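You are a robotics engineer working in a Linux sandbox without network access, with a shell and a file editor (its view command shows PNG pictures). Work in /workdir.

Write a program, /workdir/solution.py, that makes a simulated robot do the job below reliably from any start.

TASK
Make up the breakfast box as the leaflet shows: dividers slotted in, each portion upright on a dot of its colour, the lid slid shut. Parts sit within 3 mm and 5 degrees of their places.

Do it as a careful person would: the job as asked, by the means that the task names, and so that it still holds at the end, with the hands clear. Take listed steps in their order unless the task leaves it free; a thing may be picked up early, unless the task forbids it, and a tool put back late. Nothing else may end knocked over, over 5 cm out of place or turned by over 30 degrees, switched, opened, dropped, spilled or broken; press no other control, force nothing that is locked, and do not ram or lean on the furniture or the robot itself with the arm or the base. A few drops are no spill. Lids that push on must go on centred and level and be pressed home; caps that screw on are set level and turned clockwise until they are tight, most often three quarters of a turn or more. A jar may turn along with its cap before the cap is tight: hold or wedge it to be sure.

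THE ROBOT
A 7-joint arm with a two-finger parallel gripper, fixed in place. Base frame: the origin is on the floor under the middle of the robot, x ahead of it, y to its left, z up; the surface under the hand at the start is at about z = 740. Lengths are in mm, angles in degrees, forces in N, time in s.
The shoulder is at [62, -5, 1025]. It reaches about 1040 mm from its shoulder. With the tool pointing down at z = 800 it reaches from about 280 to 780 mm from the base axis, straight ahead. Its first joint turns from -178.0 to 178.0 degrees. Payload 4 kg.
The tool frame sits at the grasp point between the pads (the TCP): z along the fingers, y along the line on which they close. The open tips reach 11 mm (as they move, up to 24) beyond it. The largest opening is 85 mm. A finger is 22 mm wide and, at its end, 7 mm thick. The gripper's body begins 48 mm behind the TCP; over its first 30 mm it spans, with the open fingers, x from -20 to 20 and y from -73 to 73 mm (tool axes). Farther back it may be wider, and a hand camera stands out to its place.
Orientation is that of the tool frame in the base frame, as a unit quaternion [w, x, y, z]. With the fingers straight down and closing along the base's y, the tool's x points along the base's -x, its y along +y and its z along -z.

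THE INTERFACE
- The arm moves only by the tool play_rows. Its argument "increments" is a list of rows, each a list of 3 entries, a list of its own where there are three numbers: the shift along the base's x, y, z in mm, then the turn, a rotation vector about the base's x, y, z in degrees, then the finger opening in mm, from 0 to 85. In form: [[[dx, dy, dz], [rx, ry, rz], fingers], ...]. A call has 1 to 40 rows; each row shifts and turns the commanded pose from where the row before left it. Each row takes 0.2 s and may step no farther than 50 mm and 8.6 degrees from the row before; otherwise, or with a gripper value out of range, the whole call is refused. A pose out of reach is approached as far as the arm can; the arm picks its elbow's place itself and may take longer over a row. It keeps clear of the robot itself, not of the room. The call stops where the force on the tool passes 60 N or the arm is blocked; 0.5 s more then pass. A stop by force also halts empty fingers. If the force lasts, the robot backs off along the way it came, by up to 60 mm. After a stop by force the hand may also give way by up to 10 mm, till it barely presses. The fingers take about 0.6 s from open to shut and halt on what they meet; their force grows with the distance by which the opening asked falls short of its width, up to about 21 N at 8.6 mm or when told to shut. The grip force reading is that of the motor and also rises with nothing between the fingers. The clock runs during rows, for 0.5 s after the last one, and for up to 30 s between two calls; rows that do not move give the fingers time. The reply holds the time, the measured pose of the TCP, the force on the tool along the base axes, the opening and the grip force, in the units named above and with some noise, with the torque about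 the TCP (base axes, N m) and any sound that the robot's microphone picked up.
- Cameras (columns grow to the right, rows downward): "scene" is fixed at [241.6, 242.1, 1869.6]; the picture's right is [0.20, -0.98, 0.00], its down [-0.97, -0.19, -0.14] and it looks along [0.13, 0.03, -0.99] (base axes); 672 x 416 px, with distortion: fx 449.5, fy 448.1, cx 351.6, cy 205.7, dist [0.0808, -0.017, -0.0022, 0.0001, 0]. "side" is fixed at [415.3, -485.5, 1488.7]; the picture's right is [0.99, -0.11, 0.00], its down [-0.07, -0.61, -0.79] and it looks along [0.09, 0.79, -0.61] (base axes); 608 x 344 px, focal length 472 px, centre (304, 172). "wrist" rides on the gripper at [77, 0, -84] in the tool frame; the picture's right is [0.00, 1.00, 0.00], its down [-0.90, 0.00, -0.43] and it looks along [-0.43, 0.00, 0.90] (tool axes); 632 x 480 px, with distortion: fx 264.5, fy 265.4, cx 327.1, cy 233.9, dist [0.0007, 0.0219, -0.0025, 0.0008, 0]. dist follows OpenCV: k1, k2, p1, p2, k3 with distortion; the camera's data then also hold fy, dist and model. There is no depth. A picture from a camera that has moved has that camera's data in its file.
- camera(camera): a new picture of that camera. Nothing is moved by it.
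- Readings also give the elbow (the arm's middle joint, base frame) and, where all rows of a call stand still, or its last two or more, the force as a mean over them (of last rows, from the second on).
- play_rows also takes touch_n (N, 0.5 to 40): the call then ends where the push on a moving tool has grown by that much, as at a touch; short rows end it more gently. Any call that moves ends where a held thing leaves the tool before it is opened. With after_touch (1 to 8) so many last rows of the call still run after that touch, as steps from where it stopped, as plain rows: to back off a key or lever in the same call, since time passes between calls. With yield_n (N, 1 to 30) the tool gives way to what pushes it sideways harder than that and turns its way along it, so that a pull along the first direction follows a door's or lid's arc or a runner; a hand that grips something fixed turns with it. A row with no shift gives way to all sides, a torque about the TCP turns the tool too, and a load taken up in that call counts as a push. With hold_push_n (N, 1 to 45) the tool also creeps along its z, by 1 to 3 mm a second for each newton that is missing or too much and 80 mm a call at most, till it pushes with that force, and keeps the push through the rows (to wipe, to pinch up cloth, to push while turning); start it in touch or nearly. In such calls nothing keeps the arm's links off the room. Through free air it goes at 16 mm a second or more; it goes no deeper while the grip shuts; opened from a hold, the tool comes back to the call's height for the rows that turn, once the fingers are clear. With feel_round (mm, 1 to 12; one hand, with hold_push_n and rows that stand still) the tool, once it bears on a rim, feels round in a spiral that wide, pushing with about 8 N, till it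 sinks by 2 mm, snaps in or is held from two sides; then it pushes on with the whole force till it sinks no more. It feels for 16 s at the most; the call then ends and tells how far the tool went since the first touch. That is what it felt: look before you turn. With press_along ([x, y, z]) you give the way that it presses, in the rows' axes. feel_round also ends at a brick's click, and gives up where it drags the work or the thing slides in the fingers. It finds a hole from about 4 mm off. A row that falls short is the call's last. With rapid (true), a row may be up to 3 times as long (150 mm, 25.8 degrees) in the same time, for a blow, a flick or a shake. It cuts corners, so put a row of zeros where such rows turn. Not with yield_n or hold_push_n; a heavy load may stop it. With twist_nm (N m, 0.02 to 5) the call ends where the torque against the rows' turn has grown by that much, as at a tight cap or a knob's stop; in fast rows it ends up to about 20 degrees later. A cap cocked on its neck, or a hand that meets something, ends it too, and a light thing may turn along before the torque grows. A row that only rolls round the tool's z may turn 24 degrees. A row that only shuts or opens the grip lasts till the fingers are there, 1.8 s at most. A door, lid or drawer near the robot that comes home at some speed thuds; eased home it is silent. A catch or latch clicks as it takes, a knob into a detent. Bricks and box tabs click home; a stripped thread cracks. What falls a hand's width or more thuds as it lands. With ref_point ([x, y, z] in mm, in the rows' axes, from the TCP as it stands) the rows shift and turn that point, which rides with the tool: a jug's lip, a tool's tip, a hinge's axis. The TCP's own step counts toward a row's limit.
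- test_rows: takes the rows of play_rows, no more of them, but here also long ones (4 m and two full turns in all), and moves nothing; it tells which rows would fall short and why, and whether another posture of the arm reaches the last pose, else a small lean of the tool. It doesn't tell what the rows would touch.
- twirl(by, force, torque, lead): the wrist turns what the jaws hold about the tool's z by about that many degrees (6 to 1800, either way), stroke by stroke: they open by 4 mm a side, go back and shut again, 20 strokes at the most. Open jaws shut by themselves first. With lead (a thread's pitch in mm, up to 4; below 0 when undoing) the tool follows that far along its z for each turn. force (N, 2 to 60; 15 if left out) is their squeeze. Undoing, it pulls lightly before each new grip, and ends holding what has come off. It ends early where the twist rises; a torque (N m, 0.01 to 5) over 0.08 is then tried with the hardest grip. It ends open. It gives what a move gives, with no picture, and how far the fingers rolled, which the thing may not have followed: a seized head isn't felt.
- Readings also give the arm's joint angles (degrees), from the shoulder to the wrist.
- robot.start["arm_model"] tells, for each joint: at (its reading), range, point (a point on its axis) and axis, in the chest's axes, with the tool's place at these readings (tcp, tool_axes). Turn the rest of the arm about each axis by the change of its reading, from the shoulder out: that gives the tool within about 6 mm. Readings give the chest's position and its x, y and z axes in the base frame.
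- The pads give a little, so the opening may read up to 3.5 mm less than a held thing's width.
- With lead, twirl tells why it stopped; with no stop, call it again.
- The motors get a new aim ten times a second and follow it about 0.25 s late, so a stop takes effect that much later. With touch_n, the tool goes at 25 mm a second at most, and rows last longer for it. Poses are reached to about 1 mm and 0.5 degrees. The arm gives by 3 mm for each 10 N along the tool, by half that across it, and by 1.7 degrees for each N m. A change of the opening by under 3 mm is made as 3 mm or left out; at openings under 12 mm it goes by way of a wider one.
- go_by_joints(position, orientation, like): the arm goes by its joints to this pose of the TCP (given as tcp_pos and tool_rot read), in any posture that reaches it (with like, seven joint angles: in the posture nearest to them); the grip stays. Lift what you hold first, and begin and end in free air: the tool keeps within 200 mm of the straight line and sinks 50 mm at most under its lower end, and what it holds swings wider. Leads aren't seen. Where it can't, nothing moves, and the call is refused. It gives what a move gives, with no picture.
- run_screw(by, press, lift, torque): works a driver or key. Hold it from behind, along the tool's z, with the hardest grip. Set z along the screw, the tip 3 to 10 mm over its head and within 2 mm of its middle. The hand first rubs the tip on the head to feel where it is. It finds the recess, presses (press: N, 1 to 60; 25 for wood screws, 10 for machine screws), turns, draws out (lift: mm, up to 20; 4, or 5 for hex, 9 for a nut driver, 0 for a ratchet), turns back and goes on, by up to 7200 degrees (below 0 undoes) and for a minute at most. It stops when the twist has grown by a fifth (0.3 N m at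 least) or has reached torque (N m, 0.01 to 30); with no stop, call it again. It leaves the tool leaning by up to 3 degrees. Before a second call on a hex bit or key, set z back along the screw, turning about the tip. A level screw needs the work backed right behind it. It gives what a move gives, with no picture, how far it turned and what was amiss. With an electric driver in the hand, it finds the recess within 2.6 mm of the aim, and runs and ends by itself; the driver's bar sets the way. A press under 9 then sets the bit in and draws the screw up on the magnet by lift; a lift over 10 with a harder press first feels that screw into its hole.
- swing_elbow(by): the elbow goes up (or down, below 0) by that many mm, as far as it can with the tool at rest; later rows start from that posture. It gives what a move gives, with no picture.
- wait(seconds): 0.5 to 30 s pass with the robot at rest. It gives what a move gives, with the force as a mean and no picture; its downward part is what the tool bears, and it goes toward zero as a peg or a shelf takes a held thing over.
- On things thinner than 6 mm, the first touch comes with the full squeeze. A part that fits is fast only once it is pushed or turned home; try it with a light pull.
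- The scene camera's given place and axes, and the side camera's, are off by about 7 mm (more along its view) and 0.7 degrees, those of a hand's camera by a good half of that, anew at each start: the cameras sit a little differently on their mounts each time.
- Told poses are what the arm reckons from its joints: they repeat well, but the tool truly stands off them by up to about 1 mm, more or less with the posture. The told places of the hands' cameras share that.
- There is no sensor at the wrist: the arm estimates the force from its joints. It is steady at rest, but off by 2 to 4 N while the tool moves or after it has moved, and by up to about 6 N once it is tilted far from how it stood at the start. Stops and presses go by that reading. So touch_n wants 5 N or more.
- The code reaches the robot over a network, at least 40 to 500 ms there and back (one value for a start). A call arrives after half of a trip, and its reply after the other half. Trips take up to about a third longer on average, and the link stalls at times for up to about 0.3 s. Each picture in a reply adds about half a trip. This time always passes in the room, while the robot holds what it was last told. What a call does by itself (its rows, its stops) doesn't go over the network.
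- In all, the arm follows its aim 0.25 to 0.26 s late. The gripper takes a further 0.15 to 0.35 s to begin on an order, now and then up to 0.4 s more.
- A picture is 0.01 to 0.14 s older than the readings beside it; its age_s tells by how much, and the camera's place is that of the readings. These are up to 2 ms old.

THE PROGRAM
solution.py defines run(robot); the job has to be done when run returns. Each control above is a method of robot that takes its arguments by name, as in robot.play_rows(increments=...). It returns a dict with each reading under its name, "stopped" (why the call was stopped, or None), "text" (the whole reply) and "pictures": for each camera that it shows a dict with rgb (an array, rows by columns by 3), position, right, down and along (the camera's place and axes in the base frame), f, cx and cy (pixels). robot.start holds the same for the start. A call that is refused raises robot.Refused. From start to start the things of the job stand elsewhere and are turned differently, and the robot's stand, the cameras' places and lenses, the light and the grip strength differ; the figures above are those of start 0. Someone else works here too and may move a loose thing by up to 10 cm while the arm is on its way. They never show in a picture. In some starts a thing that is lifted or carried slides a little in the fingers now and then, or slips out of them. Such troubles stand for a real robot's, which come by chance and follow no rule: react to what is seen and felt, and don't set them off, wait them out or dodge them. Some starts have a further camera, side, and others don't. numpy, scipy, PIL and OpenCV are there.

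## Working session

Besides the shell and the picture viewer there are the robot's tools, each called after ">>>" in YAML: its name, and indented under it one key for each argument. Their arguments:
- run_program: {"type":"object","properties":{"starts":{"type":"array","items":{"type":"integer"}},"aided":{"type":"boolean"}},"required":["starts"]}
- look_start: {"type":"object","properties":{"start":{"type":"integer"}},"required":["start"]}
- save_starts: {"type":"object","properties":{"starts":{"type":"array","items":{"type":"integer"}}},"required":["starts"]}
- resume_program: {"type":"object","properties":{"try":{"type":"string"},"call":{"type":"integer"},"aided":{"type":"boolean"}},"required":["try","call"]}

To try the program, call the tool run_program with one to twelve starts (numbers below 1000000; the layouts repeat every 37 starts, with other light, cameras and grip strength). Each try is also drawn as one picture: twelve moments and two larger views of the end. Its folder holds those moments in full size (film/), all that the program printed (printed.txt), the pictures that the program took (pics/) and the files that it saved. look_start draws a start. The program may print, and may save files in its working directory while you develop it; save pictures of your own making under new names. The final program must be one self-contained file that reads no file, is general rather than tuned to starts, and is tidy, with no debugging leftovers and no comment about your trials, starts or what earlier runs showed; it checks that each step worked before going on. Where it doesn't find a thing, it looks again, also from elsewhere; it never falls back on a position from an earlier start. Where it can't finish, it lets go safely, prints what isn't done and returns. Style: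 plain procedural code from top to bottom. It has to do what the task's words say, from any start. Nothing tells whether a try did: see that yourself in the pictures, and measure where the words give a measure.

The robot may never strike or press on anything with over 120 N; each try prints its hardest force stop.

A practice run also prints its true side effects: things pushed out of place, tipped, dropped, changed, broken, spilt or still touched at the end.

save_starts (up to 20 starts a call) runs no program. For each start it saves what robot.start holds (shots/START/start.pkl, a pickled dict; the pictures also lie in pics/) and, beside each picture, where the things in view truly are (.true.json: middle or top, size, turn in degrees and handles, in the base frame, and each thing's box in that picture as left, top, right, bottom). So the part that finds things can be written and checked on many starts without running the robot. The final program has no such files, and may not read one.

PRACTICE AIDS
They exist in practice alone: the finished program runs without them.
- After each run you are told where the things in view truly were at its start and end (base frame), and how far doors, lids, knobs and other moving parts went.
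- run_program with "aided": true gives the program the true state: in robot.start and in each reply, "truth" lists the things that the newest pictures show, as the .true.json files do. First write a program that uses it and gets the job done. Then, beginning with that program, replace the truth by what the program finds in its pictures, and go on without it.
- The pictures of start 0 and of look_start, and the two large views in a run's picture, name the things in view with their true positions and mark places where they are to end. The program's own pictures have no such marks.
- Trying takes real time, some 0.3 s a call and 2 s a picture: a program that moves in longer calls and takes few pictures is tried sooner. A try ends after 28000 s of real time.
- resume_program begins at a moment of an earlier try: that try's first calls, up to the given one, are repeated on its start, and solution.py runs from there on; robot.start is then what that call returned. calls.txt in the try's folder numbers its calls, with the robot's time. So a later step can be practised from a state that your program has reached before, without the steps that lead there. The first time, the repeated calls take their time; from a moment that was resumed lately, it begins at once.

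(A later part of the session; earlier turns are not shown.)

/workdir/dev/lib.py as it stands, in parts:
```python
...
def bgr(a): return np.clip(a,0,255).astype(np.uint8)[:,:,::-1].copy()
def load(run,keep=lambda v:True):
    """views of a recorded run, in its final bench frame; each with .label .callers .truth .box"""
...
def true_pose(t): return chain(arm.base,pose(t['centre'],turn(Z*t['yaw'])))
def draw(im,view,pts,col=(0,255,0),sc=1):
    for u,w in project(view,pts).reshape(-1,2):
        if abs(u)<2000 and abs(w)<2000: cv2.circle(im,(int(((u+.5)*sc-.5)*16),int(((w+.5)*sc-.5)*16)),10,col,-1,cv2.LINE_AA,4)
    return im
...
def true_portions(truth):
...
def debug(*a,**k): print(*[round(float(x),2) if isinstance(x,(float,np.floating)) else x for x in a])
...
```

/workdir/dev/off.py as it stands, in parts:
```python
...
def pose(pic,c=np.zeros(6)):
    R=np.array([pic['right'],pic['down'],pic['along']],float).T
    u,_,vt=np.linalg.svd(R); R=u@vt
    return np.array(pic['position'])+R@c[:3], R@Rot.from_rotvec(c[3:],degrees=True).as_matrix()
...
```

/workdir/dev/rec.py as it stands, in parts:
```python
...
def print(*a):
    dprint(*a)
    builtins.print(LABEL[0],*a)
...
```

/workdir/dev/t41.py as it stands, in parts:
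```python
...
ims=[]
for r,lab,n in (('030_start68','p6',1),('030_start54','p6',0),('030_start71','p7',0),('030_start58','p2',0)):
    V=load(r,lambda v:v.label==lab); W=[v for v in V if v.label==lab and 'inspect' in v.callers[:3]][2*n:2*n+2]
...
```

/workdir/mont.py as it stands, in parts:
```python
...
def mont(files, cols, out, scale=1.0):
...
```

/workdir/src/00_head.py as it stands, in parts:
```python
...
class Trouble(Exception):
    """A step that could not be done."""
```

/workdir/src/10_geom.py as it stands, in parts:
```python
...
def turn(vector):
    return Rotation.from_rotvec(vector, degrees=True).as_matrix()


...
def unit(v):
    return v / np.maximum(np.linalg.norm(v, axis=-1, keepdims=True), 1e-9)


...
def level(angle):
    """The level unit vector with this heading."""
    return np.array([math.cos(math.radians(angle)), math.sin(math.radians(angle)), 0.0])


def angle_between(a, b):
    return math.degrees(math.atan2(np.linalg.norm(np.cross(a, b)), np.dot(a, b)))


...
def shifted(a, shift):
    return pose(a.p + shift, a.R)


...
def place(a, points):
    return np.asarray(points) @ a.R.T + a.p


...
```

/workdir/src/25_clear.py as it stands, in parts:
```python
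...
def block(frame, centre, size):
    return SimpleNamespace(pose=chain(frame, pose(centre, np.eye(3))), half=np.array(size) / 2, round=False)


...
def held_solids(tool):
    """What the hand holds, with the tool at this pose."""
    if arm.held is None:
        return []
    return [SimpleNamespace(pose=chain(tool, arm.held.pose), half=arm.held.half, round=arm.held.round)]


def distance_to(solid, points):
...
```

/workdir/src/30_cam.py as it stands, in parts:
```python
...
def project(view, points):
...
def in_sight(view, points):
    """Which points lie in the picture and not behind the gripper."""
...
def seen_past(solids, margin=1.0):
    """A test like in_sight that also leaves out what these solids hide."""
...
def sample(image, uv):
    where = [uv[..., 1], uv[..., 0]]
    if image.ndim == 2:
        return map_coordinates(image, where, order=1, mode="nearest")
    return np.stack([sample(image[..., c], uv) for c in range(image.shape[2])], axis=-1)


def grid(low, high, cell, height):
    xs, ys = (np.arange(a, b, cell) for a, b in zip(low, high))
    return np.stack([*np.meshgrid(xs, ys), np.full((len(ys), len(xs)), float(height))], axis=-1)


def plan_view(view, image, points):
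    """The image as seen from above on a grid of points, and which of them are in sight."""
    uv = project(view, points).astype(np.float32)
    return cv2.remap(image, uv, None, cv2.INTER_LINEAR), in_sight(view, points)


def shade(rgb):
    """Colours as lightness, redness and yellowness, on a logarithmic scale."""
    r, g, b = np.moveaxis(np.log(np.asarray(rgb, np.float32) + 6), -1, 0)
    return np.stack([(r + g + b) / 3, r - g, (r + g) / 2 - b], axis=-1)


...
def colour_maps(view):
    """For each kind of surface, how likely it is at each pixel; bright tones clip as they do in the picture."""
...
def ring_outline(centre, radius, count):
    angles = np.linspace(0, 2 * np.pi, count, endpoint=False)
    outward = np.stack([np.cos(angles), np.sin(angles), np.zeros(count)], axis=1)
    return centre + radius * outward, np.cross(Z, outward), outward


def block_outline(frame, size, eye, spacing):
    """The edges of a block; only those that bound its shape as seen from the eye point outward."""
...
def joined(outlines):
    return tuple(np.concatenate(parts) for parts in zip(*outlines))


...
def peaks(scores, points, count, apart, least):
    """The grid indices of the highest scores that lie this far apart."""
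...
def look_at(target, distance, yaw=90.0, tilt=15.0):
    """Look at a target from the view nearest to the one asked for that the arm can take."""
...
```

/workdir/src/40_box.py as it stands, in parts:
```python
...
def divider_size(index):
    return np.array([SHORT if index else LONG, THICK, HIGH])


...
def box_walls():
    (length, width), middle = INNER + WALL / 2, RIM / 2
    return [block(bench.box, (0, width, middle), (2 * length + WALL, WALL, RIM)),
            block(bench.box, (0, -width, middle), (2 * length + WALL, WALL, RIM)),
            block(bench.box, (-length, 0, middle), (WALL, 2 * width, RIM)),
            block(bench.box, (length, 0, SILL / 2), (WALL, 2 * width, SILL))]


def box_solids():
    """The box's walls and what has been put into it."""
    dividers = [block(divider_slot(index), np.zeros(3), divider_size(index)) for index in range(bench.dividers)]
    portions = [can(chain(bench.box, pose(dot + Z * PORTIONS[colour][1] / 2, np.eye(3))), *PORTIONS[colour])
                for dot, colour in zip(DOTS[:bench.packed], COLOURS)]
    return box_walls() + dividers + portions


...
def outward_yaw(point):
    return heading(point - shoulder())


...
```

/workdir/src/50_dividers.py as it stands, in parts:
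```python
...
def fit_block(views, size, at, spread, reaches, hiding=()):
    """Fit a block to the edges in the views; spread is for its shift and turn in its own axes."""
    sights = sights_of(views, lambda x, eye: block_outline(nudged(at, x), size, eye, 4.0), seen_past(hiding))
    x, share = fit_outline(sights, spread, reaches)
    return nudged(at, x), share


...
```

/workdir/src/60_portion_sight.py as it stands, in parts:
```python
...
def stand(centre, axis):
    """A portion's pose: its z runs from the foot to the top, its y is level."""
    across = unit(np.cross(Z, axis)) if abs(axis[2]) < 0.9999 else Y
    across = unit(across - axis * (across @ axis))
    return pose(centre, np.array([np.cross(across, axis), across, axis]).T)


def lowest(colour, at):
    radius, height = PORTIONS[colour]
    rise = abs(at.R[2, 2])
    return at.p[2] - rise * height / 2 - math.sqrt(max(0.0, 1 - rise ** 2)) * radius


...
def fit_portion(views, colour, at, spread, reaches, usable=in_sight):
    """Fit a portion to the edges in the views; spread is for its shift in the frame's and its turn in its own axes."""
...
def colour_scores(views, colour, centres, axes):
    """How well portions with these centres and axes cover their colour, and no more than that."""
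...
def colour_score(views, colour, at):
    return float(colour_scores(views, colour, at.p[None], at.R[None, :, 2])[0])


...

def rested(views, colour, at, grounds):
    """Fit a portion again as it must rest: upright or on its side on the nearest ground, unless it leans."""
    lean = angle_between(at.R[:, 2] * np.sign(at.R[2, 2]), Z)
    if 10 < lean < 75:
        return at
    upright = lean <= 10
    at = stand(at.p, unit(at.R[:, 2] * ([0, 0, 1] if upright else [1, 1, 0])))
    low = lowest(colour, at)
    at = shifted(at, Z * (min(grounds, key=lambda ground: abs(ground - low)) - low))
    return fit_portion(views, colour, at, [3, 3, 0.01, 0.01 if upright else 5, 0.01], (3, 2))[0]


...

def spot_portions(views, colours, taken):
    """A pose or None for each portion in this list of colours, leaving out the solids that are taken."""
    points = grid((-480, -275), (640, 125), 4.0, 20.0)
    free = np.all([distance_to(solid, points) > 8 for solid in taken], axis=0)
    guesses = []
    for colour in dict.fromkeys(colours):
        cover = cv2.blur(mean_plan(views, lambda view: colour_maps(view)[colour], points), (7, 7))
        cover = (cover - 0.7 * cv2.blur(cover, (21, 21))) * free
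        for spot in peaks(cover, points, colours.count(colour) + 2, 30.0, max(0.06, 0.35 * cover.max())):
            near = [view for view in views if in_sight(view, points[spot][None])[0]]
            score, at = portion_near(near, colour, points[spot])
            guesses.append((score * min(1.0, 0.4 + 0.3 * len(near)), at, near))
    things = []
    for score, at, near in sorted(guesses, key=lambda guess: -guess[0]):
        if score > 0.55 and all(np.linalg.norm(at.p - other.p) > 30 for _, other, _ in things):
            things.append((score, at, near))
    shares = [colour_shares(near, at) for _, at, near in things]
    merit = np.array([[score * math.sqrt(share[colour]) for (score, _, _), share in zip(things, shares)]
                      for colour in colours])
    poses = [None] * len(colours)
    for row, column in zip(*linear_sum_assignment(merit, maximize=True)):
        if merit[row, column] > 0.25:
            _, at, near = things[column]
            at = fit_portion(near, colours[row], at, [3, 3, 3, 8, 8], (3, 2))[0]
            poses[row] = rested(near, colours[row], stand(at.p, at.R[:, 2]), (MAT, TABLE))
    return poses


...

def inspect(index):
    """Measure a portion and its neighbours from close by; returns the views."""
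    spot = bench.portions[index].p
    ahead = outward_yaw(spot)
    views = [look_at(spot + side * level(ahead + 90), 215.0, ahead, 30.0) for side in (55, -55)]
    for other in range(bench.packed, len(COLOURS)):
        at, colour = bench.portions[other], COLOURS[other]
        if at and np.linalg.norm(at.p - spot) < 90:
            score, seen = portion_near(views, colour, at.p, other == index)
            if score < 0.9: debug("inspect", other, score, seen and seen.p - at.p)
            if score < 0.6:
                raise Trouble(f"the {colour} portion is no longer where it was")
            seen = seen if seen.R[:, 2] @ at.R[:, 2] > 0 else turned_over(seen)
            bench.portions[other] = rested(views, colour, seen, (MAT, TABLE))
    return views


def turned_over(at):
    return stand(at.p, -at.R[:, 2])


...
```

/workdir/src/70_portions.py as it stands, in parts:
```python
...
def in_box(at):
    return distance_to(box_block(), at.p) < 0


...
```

View /workdir/v/a.png

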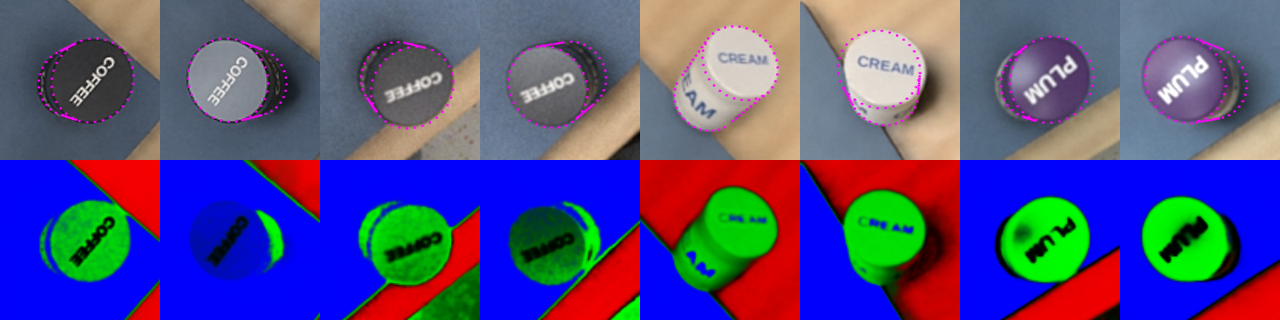

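```bash
cd /workdir && python3 - <<'E'
def sub(path, old, new, count=1):
    s=open(path).read(); assert old in s, (path, old[:60]); open(path,'w').write(s.replace(old,new,count))
S='src/60_portion_sight.py'
s=open(S).read()
i=s.index('def rested('); j=s.index('def spot_portions(')
s=s[:i]+'''def rested(views, colour, at, grounds, usable=in_sight):
    """Fit a portion again as it must rest on the nearest ground: upright, on its side or leaning; with a score."""
    lean = angle_between(at.R[:, 2] * np.sign(at.R[2, 2]), Z)
    axis, freedom = (([0, 0, 1], [0.01, 0.01]) if lean < 10 else ([1, 1, 0], [5, 0.01]) if lean > 80
                     else ([1, 1, 1], [4, 4]))
    at = stand(at.p, unit(at.R[:, 2] * axis))
    gap = min((ground - lowest(colour, at) for ground in grounds), key=abs)
    at, share = fit_portion(views, colour, shifted(at, Z * gap), [3, 3, 0.01, *freedom], (4, 3, 2), usable)
    return colour_score(views, colour, at) + share - 0.05 * all(axis), stand(at.p, at.R[:, 2])


def portion_near(views, colour, spot):
    """A score and the pose of a portion of about this colour near a spot, standing or lying."""
    radius, height = PORTIONS[colour]
    guesses = []
    for axes, rise in (([Z], height / 2), ([level(angle) for angle in range(0, 180, 20)], radius)):
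        centres = np.vstack([grid(spot[:2] - 12, spot[:2] + 13, 4.0, ground + rise).reshape(-1, 3)
                             for ground in (MAT, TABLE)])
        centres, axes = np.repeat(centres, len(axes), axis=0), np.tile(axes, (len(centres), 1))
        scores = colour_scores(views, colour, centres, axes)
        best = scores.argmax()
        if scores[best] > -0.1:
            at, share = fit_portion(views, colour, stand(centres[best], axes[best]), [5, 5, 3, 8, 8], (6, 4, 2, 2))
            afloat = max(0.0, lowest(colour, at) - 5, TABLE - 5 - lowest(colour, at))
            guesses.append((colour_score(views, colour, at) + share - afloat / 10, stand(at.p, at.R[:, 2])))
    return max(guesses, key=lambda guess: guess[0], default=(0.0, None))


def best_rest(views, colour, at):
    """The best of the ways in which a portion may rest near this pose, also aslant on the mat's edge; with a score."""
    height = PORTIONS[colour][1]
    guesses = [rested(views, colour, at, [ground]) for ground in (MAT, TABLE)]
    if abs(at.R[2, 2]) > 0.7:
        top = (at.p + at.R[:, 2] * np.sign(at.R[2, 2]) * height / 2) * [1, 1, 0] + Z * (TABLE + height + 3.5)
        for axis in (turn(17.0 * level(angle)) @ Z for angle in range(0, 360, 45)):
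            leaning = fit_portion(views, colour, stand(top - axis * height / 2, axis), [5, 5, 3, 8, 8], (6, 4, 2))[0]
            guesses.append(rested(views, colour, leaning, (MAT, TABLE)))
    return max(guesses, key=lambda guess: guess[0])


'''+s[j:]
open(S,'w').write(s)
sub(S,'poses[row] = rested(near, colours[row], stand(at.p, at.R[:, 2]), (MAT, TABLE))','poses[row] = rested(near, colours[row], at, (MAT, TABLE))[1]')
s=open(S).read()
i=s.index('def inspect('); j=s.index('def turned_over(')
s=s[:i]+'''def inspect(index):
    """Measure a portion and its neighbours from close by; returns the views."""
    spot = bench.portions[index].p
    ahead = outward_yaw(spot)
    views = [look_at(spot + shift * level(ahead + angle), 215.0, ahead, 30.0)
             for shift, angle in ((60, 90), (45, 180), (60, -90))]
    for other in range(bench.packed, len(COLOURS)):
        at, colour = bench.portions[other], COLOURS[other]
        if at and np.linalg.norm(at.p - spot) < 90 and not in_box(at):
            score, seen = portion_near(views, colour, at.p)
            if score < 0.9: debug("inspect", other, score, seen and seen.p - at.p)
            if score < 0.55:
                raise Trouble(f"the {colour} portion is no longer where it was")
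            _, seen = best_rest(views, colour, seen) if other == index else rested(views, colour, seen, (MAT, TABLE))
            bench.portions[other] = seen if seen.R[:, 2] @ at.R[:, 2] > 0 else turned_over(seen)
    return views


'''+s[j:]
open(S,'w').write(s)
E
cat > dev/t40.py <<'E'
exec(open('/workdir/dev/lib.py').read())
from multiprocessing import Pool
def one(r):
    V=load(r,lambda v:'inspect' in v.callers[:3]); W=[v for v in V if v.rgb is not None and 'inspect' in v.callers[:3]]; out=[]
    for a,b in zip(W[::2],W[1::2]):
        i=int(a.label[1:]); c=COLOURS[i]; at=a.portions[i]
        t=min((q for q in true_portions(b.truth) if q[0]==c),key=lambda q:np.linalg.norm(q[1]-at.p))
        s,p=portion_near([a,b],c,at.p); s2,p=best_rest([a,b],c,p)
        e=p.p-t[1]; lean=angle_between(p.R[:,2]*np.sign(p.R[2,2]),Z); tt=min(t[5],180-t[5])
        if np.linalg.norm(e)>2.5 or abs(lean-tt)>3 or 5<tt<80 or s2<0.9: out.append(f"{r[9:]} {c} true {tt} s {s:.2f} {s2:.2f} e {e.round(1)} t {lean:.0f}")
    return out,len(W)//2
with Pool(2) as P:
    R=P.map(one,['030_start%d'%s for s in (54,56,68,71,58,51)]+['024_start6','024_start33'])
print(sum(n for _,n in R)); print('\n'.join(l for o,_ in R for l in o))
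E
OMP_NUM_THREADS=1 python3 dev/t40.py
```

```text
103
68 yellow true 16 s 1.37 1.58 e [0.4 0.2 0.7] t 15
68 black true 0 s 0.64 0.73 e [-0.  -0.3  0.7] t 0
68 black true 0 s 0.70 0.82 e [-0.3 -0.2  0.7] t 0
71 white true 19 s 1.05 1.38 e [-0.6 -0.1  1.5] t 17
58 yellow true 17 s 1.36 1.54 e [-0.6  0.   0.3] t 15
33 brown true 0 s 0.89 0.78 e [-1.1  0.9 -0.2] t 0
33 brown true 0 s 0.87 0.77 e [ 4.3  1.6 -6. ] t 11
33 brown true 0 s 0.88 0.77 e [ 4.3 -0.3 -5.1] t 11
33 brown true 0 s 0.86 0.78 e [ 3.9  0.5 -5.8] t 10
```

```bash
cd /workdir && python3 - <<'E'
def sub(path, old, new, count=1):
    s=open(path).read(); assert old in s, (path, old[:60]); open(path,'w').write(s.replace(old,new,count))
S='src/60_portion_sight.py'
sub(S,'if lean < 10 else','if lean < 12 else')
sub(S,'guesses = [rested(views, colour, at, [ground]) for ground in (MAT, TABLE)]','guesses = [rested(views, colour, way, [ground]) for way in (at, turned_over(at)) for ground in (MAT, TABLE)]')
E
cat > dev/t42.py <<'E'
exec(open('/workdir/dev/lib.py').read())
ims=[]
for r in ('030_start60','030_start42'):
    V=load(r,lambda v:v.label=='s4'); W=[v for v in V if v.label=='s4']
    print([(t['name'][:5],true_pose(t).p.round(1),t['tilt']) for t in W[0].truth if 'short' in t['name']])
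    for v in W[:2]:
        ims.append(bgr(v.rgb)[:330,130:560]); ims.append(bgr(np.dstack([colour_maps(v)[k] for k in ('wood','brown','mat')])*255)[:330,130:560])
mont(ims,4,'/workdir/v/a.png',0.8)
E
python3 dev/t42.py
```

```text
[('short', array([-97.1,   1.2,  17. ]), 0), ('short', array([-193.3,  -28.5,   -4. ]), 90), ('short', array([31.6,  1.1, 17. ]), 0), ('short', array([-32.1,   1.2,  17. ]), 0)]
[('short', array([-97.1,   0.9,  16.5]), 0), ('short', array([-33.5,   1. ,  16.5]), 0), ('short', array([30.2,  1. , 16.5]), 0), ('short', array([-198.9,  -68.5,    2.5]), 115)]
```

View /workdir/v/a.png

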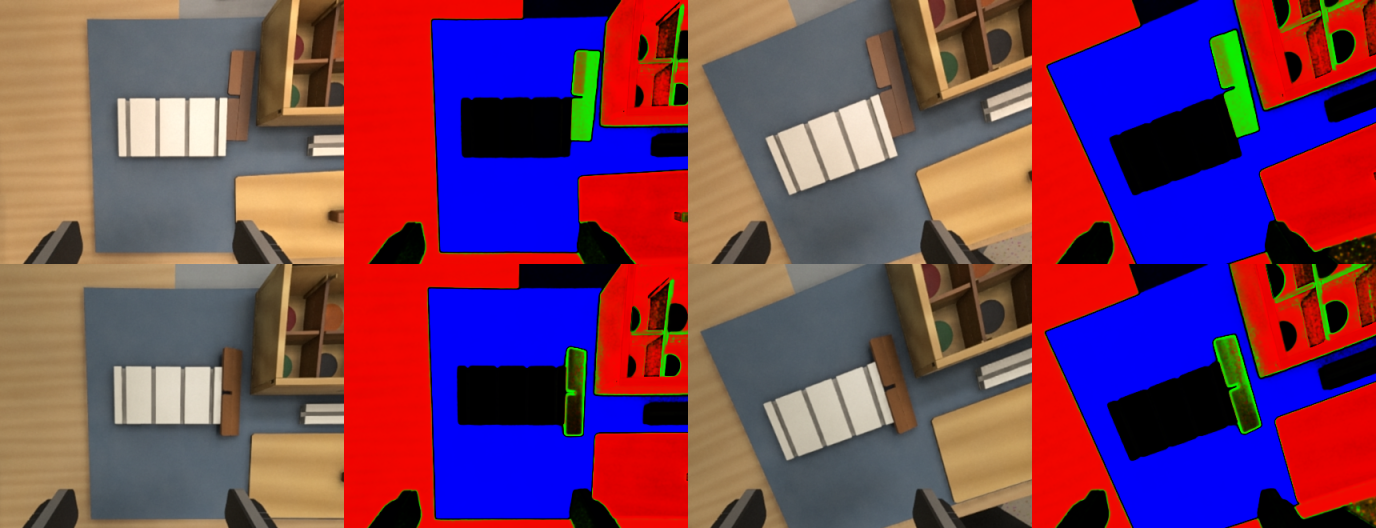

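```bash
cd /workdir && cat > dev/t43.py <<'E'
exec(open('/workdir/dev/lib.py').read())
im=np.full((500,1200,3),255,np.uint8)
def dot(t,col):
    for l,r,y in t:
        cv2.circle(im,(int(50+y*450),int(450-r*450)),1,col,-1); cv2.circle(im,(int(650+(l+1.6)*220),int(450-(r-0.55*y)*900-100)),1,col,-1)
rng=np.random.default_rng(0)
for r in ('030_start60','030_start42','030_start54','030_start68','030_start51','024_start33','024_start6','030_start71'):
    V=load(r,lambda v:v.label=='s4')
    for v in [v for v in V if v.label=='s4'][:5]:
        bench.box=v.box; bench.dividers=v.dividers; bench.packed=0; arm.held=v.held
        tone=shade(cv2.GaussianBlur(v.rgb,(0,0),0.8)*arm.gain); tone[...,0]-=np.median(tone[:260,:,0])
        S=box_solids()
        for k,s in enumerate(S):
            for side in (1,-1):
                ax=int(np.argmin(s.half)); q=(rng.random((25,3))*2-1)*(s.half-4); q[:,ax]=side*(s.half[ax]+0.3); p=place(s.pose,q)
                n=s.pose.R[:,ax]*side; ok=seen_past([o for o in S if o is not s]+held_solids(v.tool),2.0)(v,p)&(unit(v.camera.p-p)@n>0.25)
                dot(sample(tone,project(v,p[ok])),(0,160,0) if k<4 else (0,0,255))
        for t in v.truth:
            if 'short' in t['name'] and t['tilt']>60:
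                P=true_pose(t); p=P.p+np.outer(np.linspace(-55,55,40),P.R[:,0])+Z*2; p=p[np.abs(np.linspace(-55,55,40))>6]; dot(sample(tone,project(v,p[in_sight(v,p)])),(255,0,0))
for k in np.arange(0,1.3,0.2):
    cv2.putText(im,f'{k:.1f}',(int(40+k*450),480),0,0.4,0); cv2.putText(im,f'{k:.1f}',(10,int(450-k*450)),0,0.4,0)
for l in np.arange(-1.6,0.7,0.4): cv2.putText(im,f'{l:.1f}',(int(640+(l+1.6)*220),495),0,0.4,0)
for d in np.arange(-0.1,0.4,0.1): cv2.putText(im,f'{d:.1f}',(610,int(350-d*900)),0,0.4,0)
cv2.imwrite('/workdir/v/a.png',im)
E
python3 dev/t43.py
```

```text
(no output)
```

View /workdir/v/a.png

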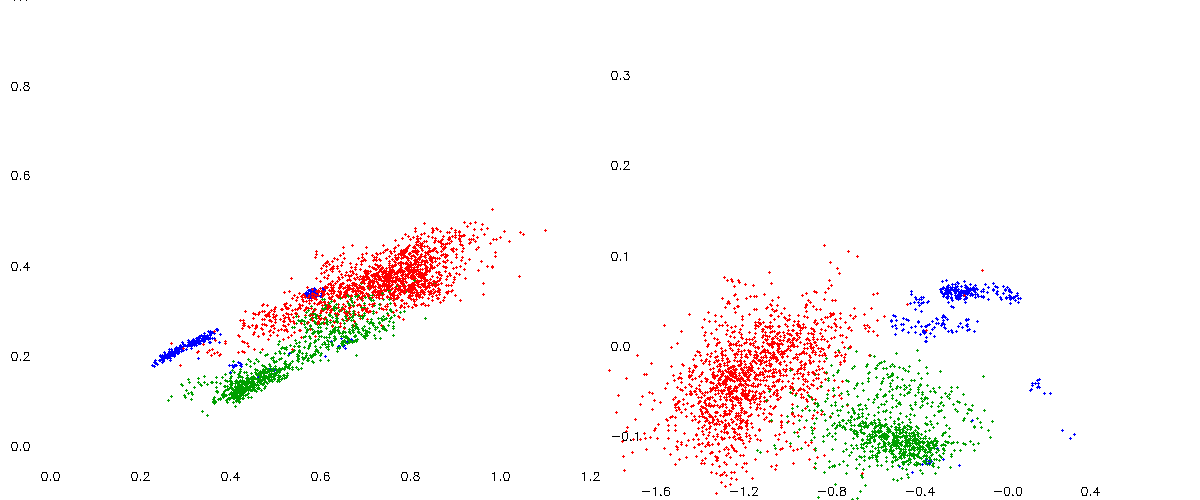

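```bash
cd /workdir && python3 - <<'E'
exec(open('/workdir/dev/lib.py').read())
import json,glob
for f in glob.glob('/workdir/shots/[0-3]/pics/*.true.json')+glob.glob('/workdir/runs/030_start68/pics/*true*')[-3:]:
    for t in json.load(open(f))['things']:
        if 'stand' in t['name'] or 'box' in t['name']: print(f[-30:],t)
V=load('030_start68',lambda v:False); seen=set()
for v in V:
    for t in v.truth:
        k=(t['name'],tuple(t['size']))
        if k not in seen and ('stand' in t['name'] or 'box' in t['name'] or 'rack' in t['name']): seen.add(k); print(k,true_pose(t).p)
E
cat > src/45_hunt.py <<'E'
# ------------------------------------------------ finding what has fallen

def surface_of(solid):
    """Points on a solid's surface in its own frame, and their outward normals scaled by the area they stand for."""
    half, parts = solid.half, []
    if solid.round:
        for height in np.linspace(-half[2], half[2], 5):
            points, _, outward = ring_outline(Z * height, half[0], 14)
            parts.append((points, outward * 4 * np.pi * half[0] * half[2] / 70))
        for end, radius in itertools.product((1, -1), (0.45, 0.9)):
            points = ring_outline(Z * end * half[2], radius * half[0], 8)[0]
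            parts.append((points, np.tile(Z * end * np.pi * half[0] ** 2 / 16, (8, 1))))
        return joined(parts)
    spreads = [np.linspace(0.8 - size, size - 0.8, min(12, 1 + round(size / 5))) * (size > 3) for size in half]
    for axis, side in itertools.product(range(3), (1, -1)):
        points = np.array(list(itertools.product(*spreads[:axis], [side * half[axis]], *spreads[axis + 1:])))
        area = 4 * np.prod(half) / half[axis] / len(points)
        parts.append((points, np.tile(np.eye(3)[axis] * side * area, (len(points), 1))))
    return joined(parts)


def covered(view, solids):
    """The pixels in which these solids appear, with a small margin."""
    mask = np.zeros(view.rgb.shape[:2], np.uint8)
    for solid in solids:
        corners = (surface_of(solid)[0] if solid.round else np.array(list(itertools.product((1, -1), repeat=3))) * solid.half)
        cv2.fillConvexPoly(mask, cv2.convexHull(np.int32(project(view, place(solid.pose, corners)).round())), 1)
    return cv2.dilate(mask, np.ones((5, 5), np.uint8))


def evidence(view, likeness, alike, others):
    """How much each pixel speaks for or against a thing of this likeness, given known solids like it and unlike it."""
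    against = np.where(covered(view, alike + others), 0.15, 0.7)
    return cv2.blur(np.where(covered(view, alike), 0.15, 1.0) * likeness - against * (1 - likeness), (2, 2))


def hunt_scores(clues, surface, centres, turns, solids):
    """How well a shape in each of these poses covers the evidence in the views, without sinking into anything."""
    points, normals = (np.float32(part @ turns.as_matrix().transpose(0, 2, 1)) for part in surface)
    points += centres[:, None]
    total = np.zeros(len(centres))
    for view, image in clues:
        uv = np.clip(np.int32(project(view, points) + 0.5), 0, np.array(image.shape[::-1]) - 1)
        facing = np.maximum(np.einsum("nkj,nj->nk", normals, unit(view.camera.p - centres)), 0)
        total += np.sum(facing * image[uv[..., 1], uv[..., 0]], axis=1)
    depth = np.max([TABLE - points[:, ::3, 2]] + [-distance_to(solid, points[:, ::3]) for solid in solids], axis=0)
    return 4 * total / len(clues) / np.linalg.norm(surface[1], axis=1).sum() - 0.15 * np.maximum(depth, 0).mean(axis=1)


def hunt(clues, shape, spot, solids):
    """The likeliest poses, best first, of a shape that lies anyhow near a spot, found by breeding guesses."""
    random, surface, reach = np.random.default_rng(0), surface_of(shape), shape.half.max()
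    solids = [solid for solid in solids if distance_to(solid, spot) < reach + 90]
    centres = np.c_[spot[:2] + random.normal(0, 0.35 * reach, (2500, 2)), random.uniform(TABLE, 80, 2500)]
    turns = Rotation.from_euler("xyz", random.uniform(-1, 1, (2500, 3)) * (180, 30, 180), degrees=True)
    for size in np.geomspace(1.0, 0.06, 16):
        ranks = np.argsort(-hunt_scores(clues, surface, centres, turns, solids))[:25]
        parents = np.tile(ranks, 16)
        jitter = random.normal(0, size, (len(parents), 6)) * random.integers(0, 2, (len(parents), 6))
        jitter[:25] = 0
        centres = centres[parents] + turns[parents].apply(jitter[:, :3] * 10)
        turns = turns[parents] * Rotation.from_rotvec(jitter[:, 3:] * 8 / np.hypot(shape.half[[1, 2, 0]], shape.half[[2, 0, 1]]))
    best = pose(centres[0], turns[0].as_matrix())
    return best, float(hunt_scores(clues, surface, centres[:1], turns[:1], solids)[0])


def likely_spots(clues, count):
    """The places on the table with the most evidence."""
    plans = []
    for height in (0.0, 30.0, 60.0):
        points = grid((-480, -290), (600, 100), 5.0, height)
        images, seen = zip(*(plan_view(view, np.float32(np.maximum(image - 0.15, 0)), points) for view, image in clues))
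        plans.append(cv2.GaussianBlur(np.sum(np.multiply(images, seen), axis=0) / np.maximum(np.sum(seen, axis=0), 2), (0, 0), 3))
    return [points[spot] * [1, 1, 0] for spot in peaks(np.max(plans, axis=0), points, count, 60.0, 0.06)]


def walnut_in(view):
    """How likely each pixel shows walnut, which is redder than the pale wood, and darker in the shade."""
    light, red, yellow = np.moveaxis(shade(cv2.GaussianBlur(view.rgb, (0, 0), 0.8) * arm.gain), -1, 0)
    light, ruddy = light - np.median(light[:260]), red - 0.55 * yellow
    margins = [(ruddy + 0.15 * np.maximum(-0.5 - light, 0) + 0.015) / 0.03, (0.2 - ruddy) / 0.04,
               (yellow - 0.16) / 0.06, (red - 0.12) / 0.04, (0.35 - light) / 0.15]
    return np.clip(0.5 + np.min(margins, axis=0) / 2, 0, 1)


E
cat > dev/t44.py <<'E'
exec(open('/workdir/dev/lib.py').read())
import time
ims=[]
for r,lab in (('030_start60','s4'),('030_start42','s4'),('030_start42','s3'),('030_start60','s3')):
    V=load(r,lambda v:v.label==lab); W=[v for v in V if v.label==lab and 'find_divider' in v.callers]; W=W[-2:] if lab=='s3' else W[:2]
    v=W[0]; bench.box=v.box; bench.dividers=v.dividers; bench.packed=0
    print([(true_pose(t).p.round(1),t['tilt']) for t in v.truth if 'short' in t['name'] and true_pose(t).p[0]<-170])
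    alike=box_solids()[4:]; shape=block(pose(np.zeros(3),np.eye(3)),np.zeros(3),divider_size(1))
    im=bgr(v.rgb)
    for k in range(3):
        t0=time.time()
        clues=[(v,evidence(v,walnut_in(v),alike,box_walls())) for v in W]
        if k==0: ev=bgr(np.dstack([clues[0][1]*150+105]*3))
        S=likely_spots(clues,2)
        if not S: break
        at,sc=max((hunt(clues,shape,s,box_walls()+alike) for s in S),key=lambda h:h[1])
        fit,share=fit_block(W,divider_size(1),at,[3,3,3,8,3,3],(5,3,2,2),box_walls()+alike)
        print('  ',len(S),round(sc,2),at.p.round(1),'fit',fit.p.round(1),round(share,2),'slope',round(90-angle_between(fit.R[:,2],Z)),round(time.time()-t0,1))
        o=block_outline(fit,divider_size(1),W[0].camera.p,4.0); draw(im,W[0],o[0][o[2].any(axis=1)])
        alike=alike+[block(fit,np.zeros(3),divider_size(1))]
    ims.append(np.vstack([im[:250,200:560],ev[:250,200:560]]))
mont(ims,4,'/workdir/v/a.png',0.9)
E
python3 dev/t44.py
```

```text
('breakfast box', (332.0, 140.0, 68.0)) [ 0.19  0.19 27.33]
('divider stand', (180.0, 28.0, 14.0)) [  0.28 -98.8    0.33]
[(array([-193.3,  -28.5,   -4. ]), 90)]
   2 1.16 [-190.3  -28.3  -10.4] fit [-191.1  -28.5   -7.1] 0.79 slope -10 0.8
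   2 0.13 [ -49.5 -196.7   27.9] fit [ -47.4 -195.4   27.5] 0.54 slope 46 0.8
   2 0.26 [ -8.9  68.7 104.4] fit [ -8.9  68.7 104.4] 0.0 slope 65 0.8
[(array([-198.9,  -68.5,    2.5]), 115)]
   2 1.31 [-194.4  -68.2   -5. ] fit [-196.5  -67.9    0.4] 0.83 slope 26 0.8
   2 0.19 [  55.3 -210.    16. ] fit [  57.3 -209.3   18.1] 0.26 slope -71 0.8
   2 0.47 [-66.   68.9   1.6] fit [-65.4  68.9   2. ] 0.3 slope -19 0.9
[(array([-269.6,  -72.8,   14.5]), 0), (array([-198.9,  -68.5,    2.5]), 115)]
   2 1.24 [-196.3  -68.5   -0.6] fit [-197.2  -68.2    2. ] 0.82 slope 26 0.8
   2 0.2 [  62.6 -213.    16.7] fit [  62.5 -213.3   17.5] 0.26 slope 66 0.8
   2 0.46 [-60.6  78.7  -4.2] fit [-59.9  76.8  -4.1] 0.32 slope -26 0.8
[(array([-193.3,  -28.5,   -4. ]), 90), (array([-269.7,  -73.7,   15. ]), 0)]
   2 1.14 [-191.6  -20.7   -5.4] fit [-193.3  -27.6   -0.2] 0.78 slope -13 0.8
   2 0.14 [ -46.5 -194.7   30.6] fit [ -45.  -192.9   31.6] 0.55 slope 39 0.8
   2 0.19 [-60.3  66.1  32.7] fit [-60.6  66.4  31.8] 0.23 slope 42 0.8
```

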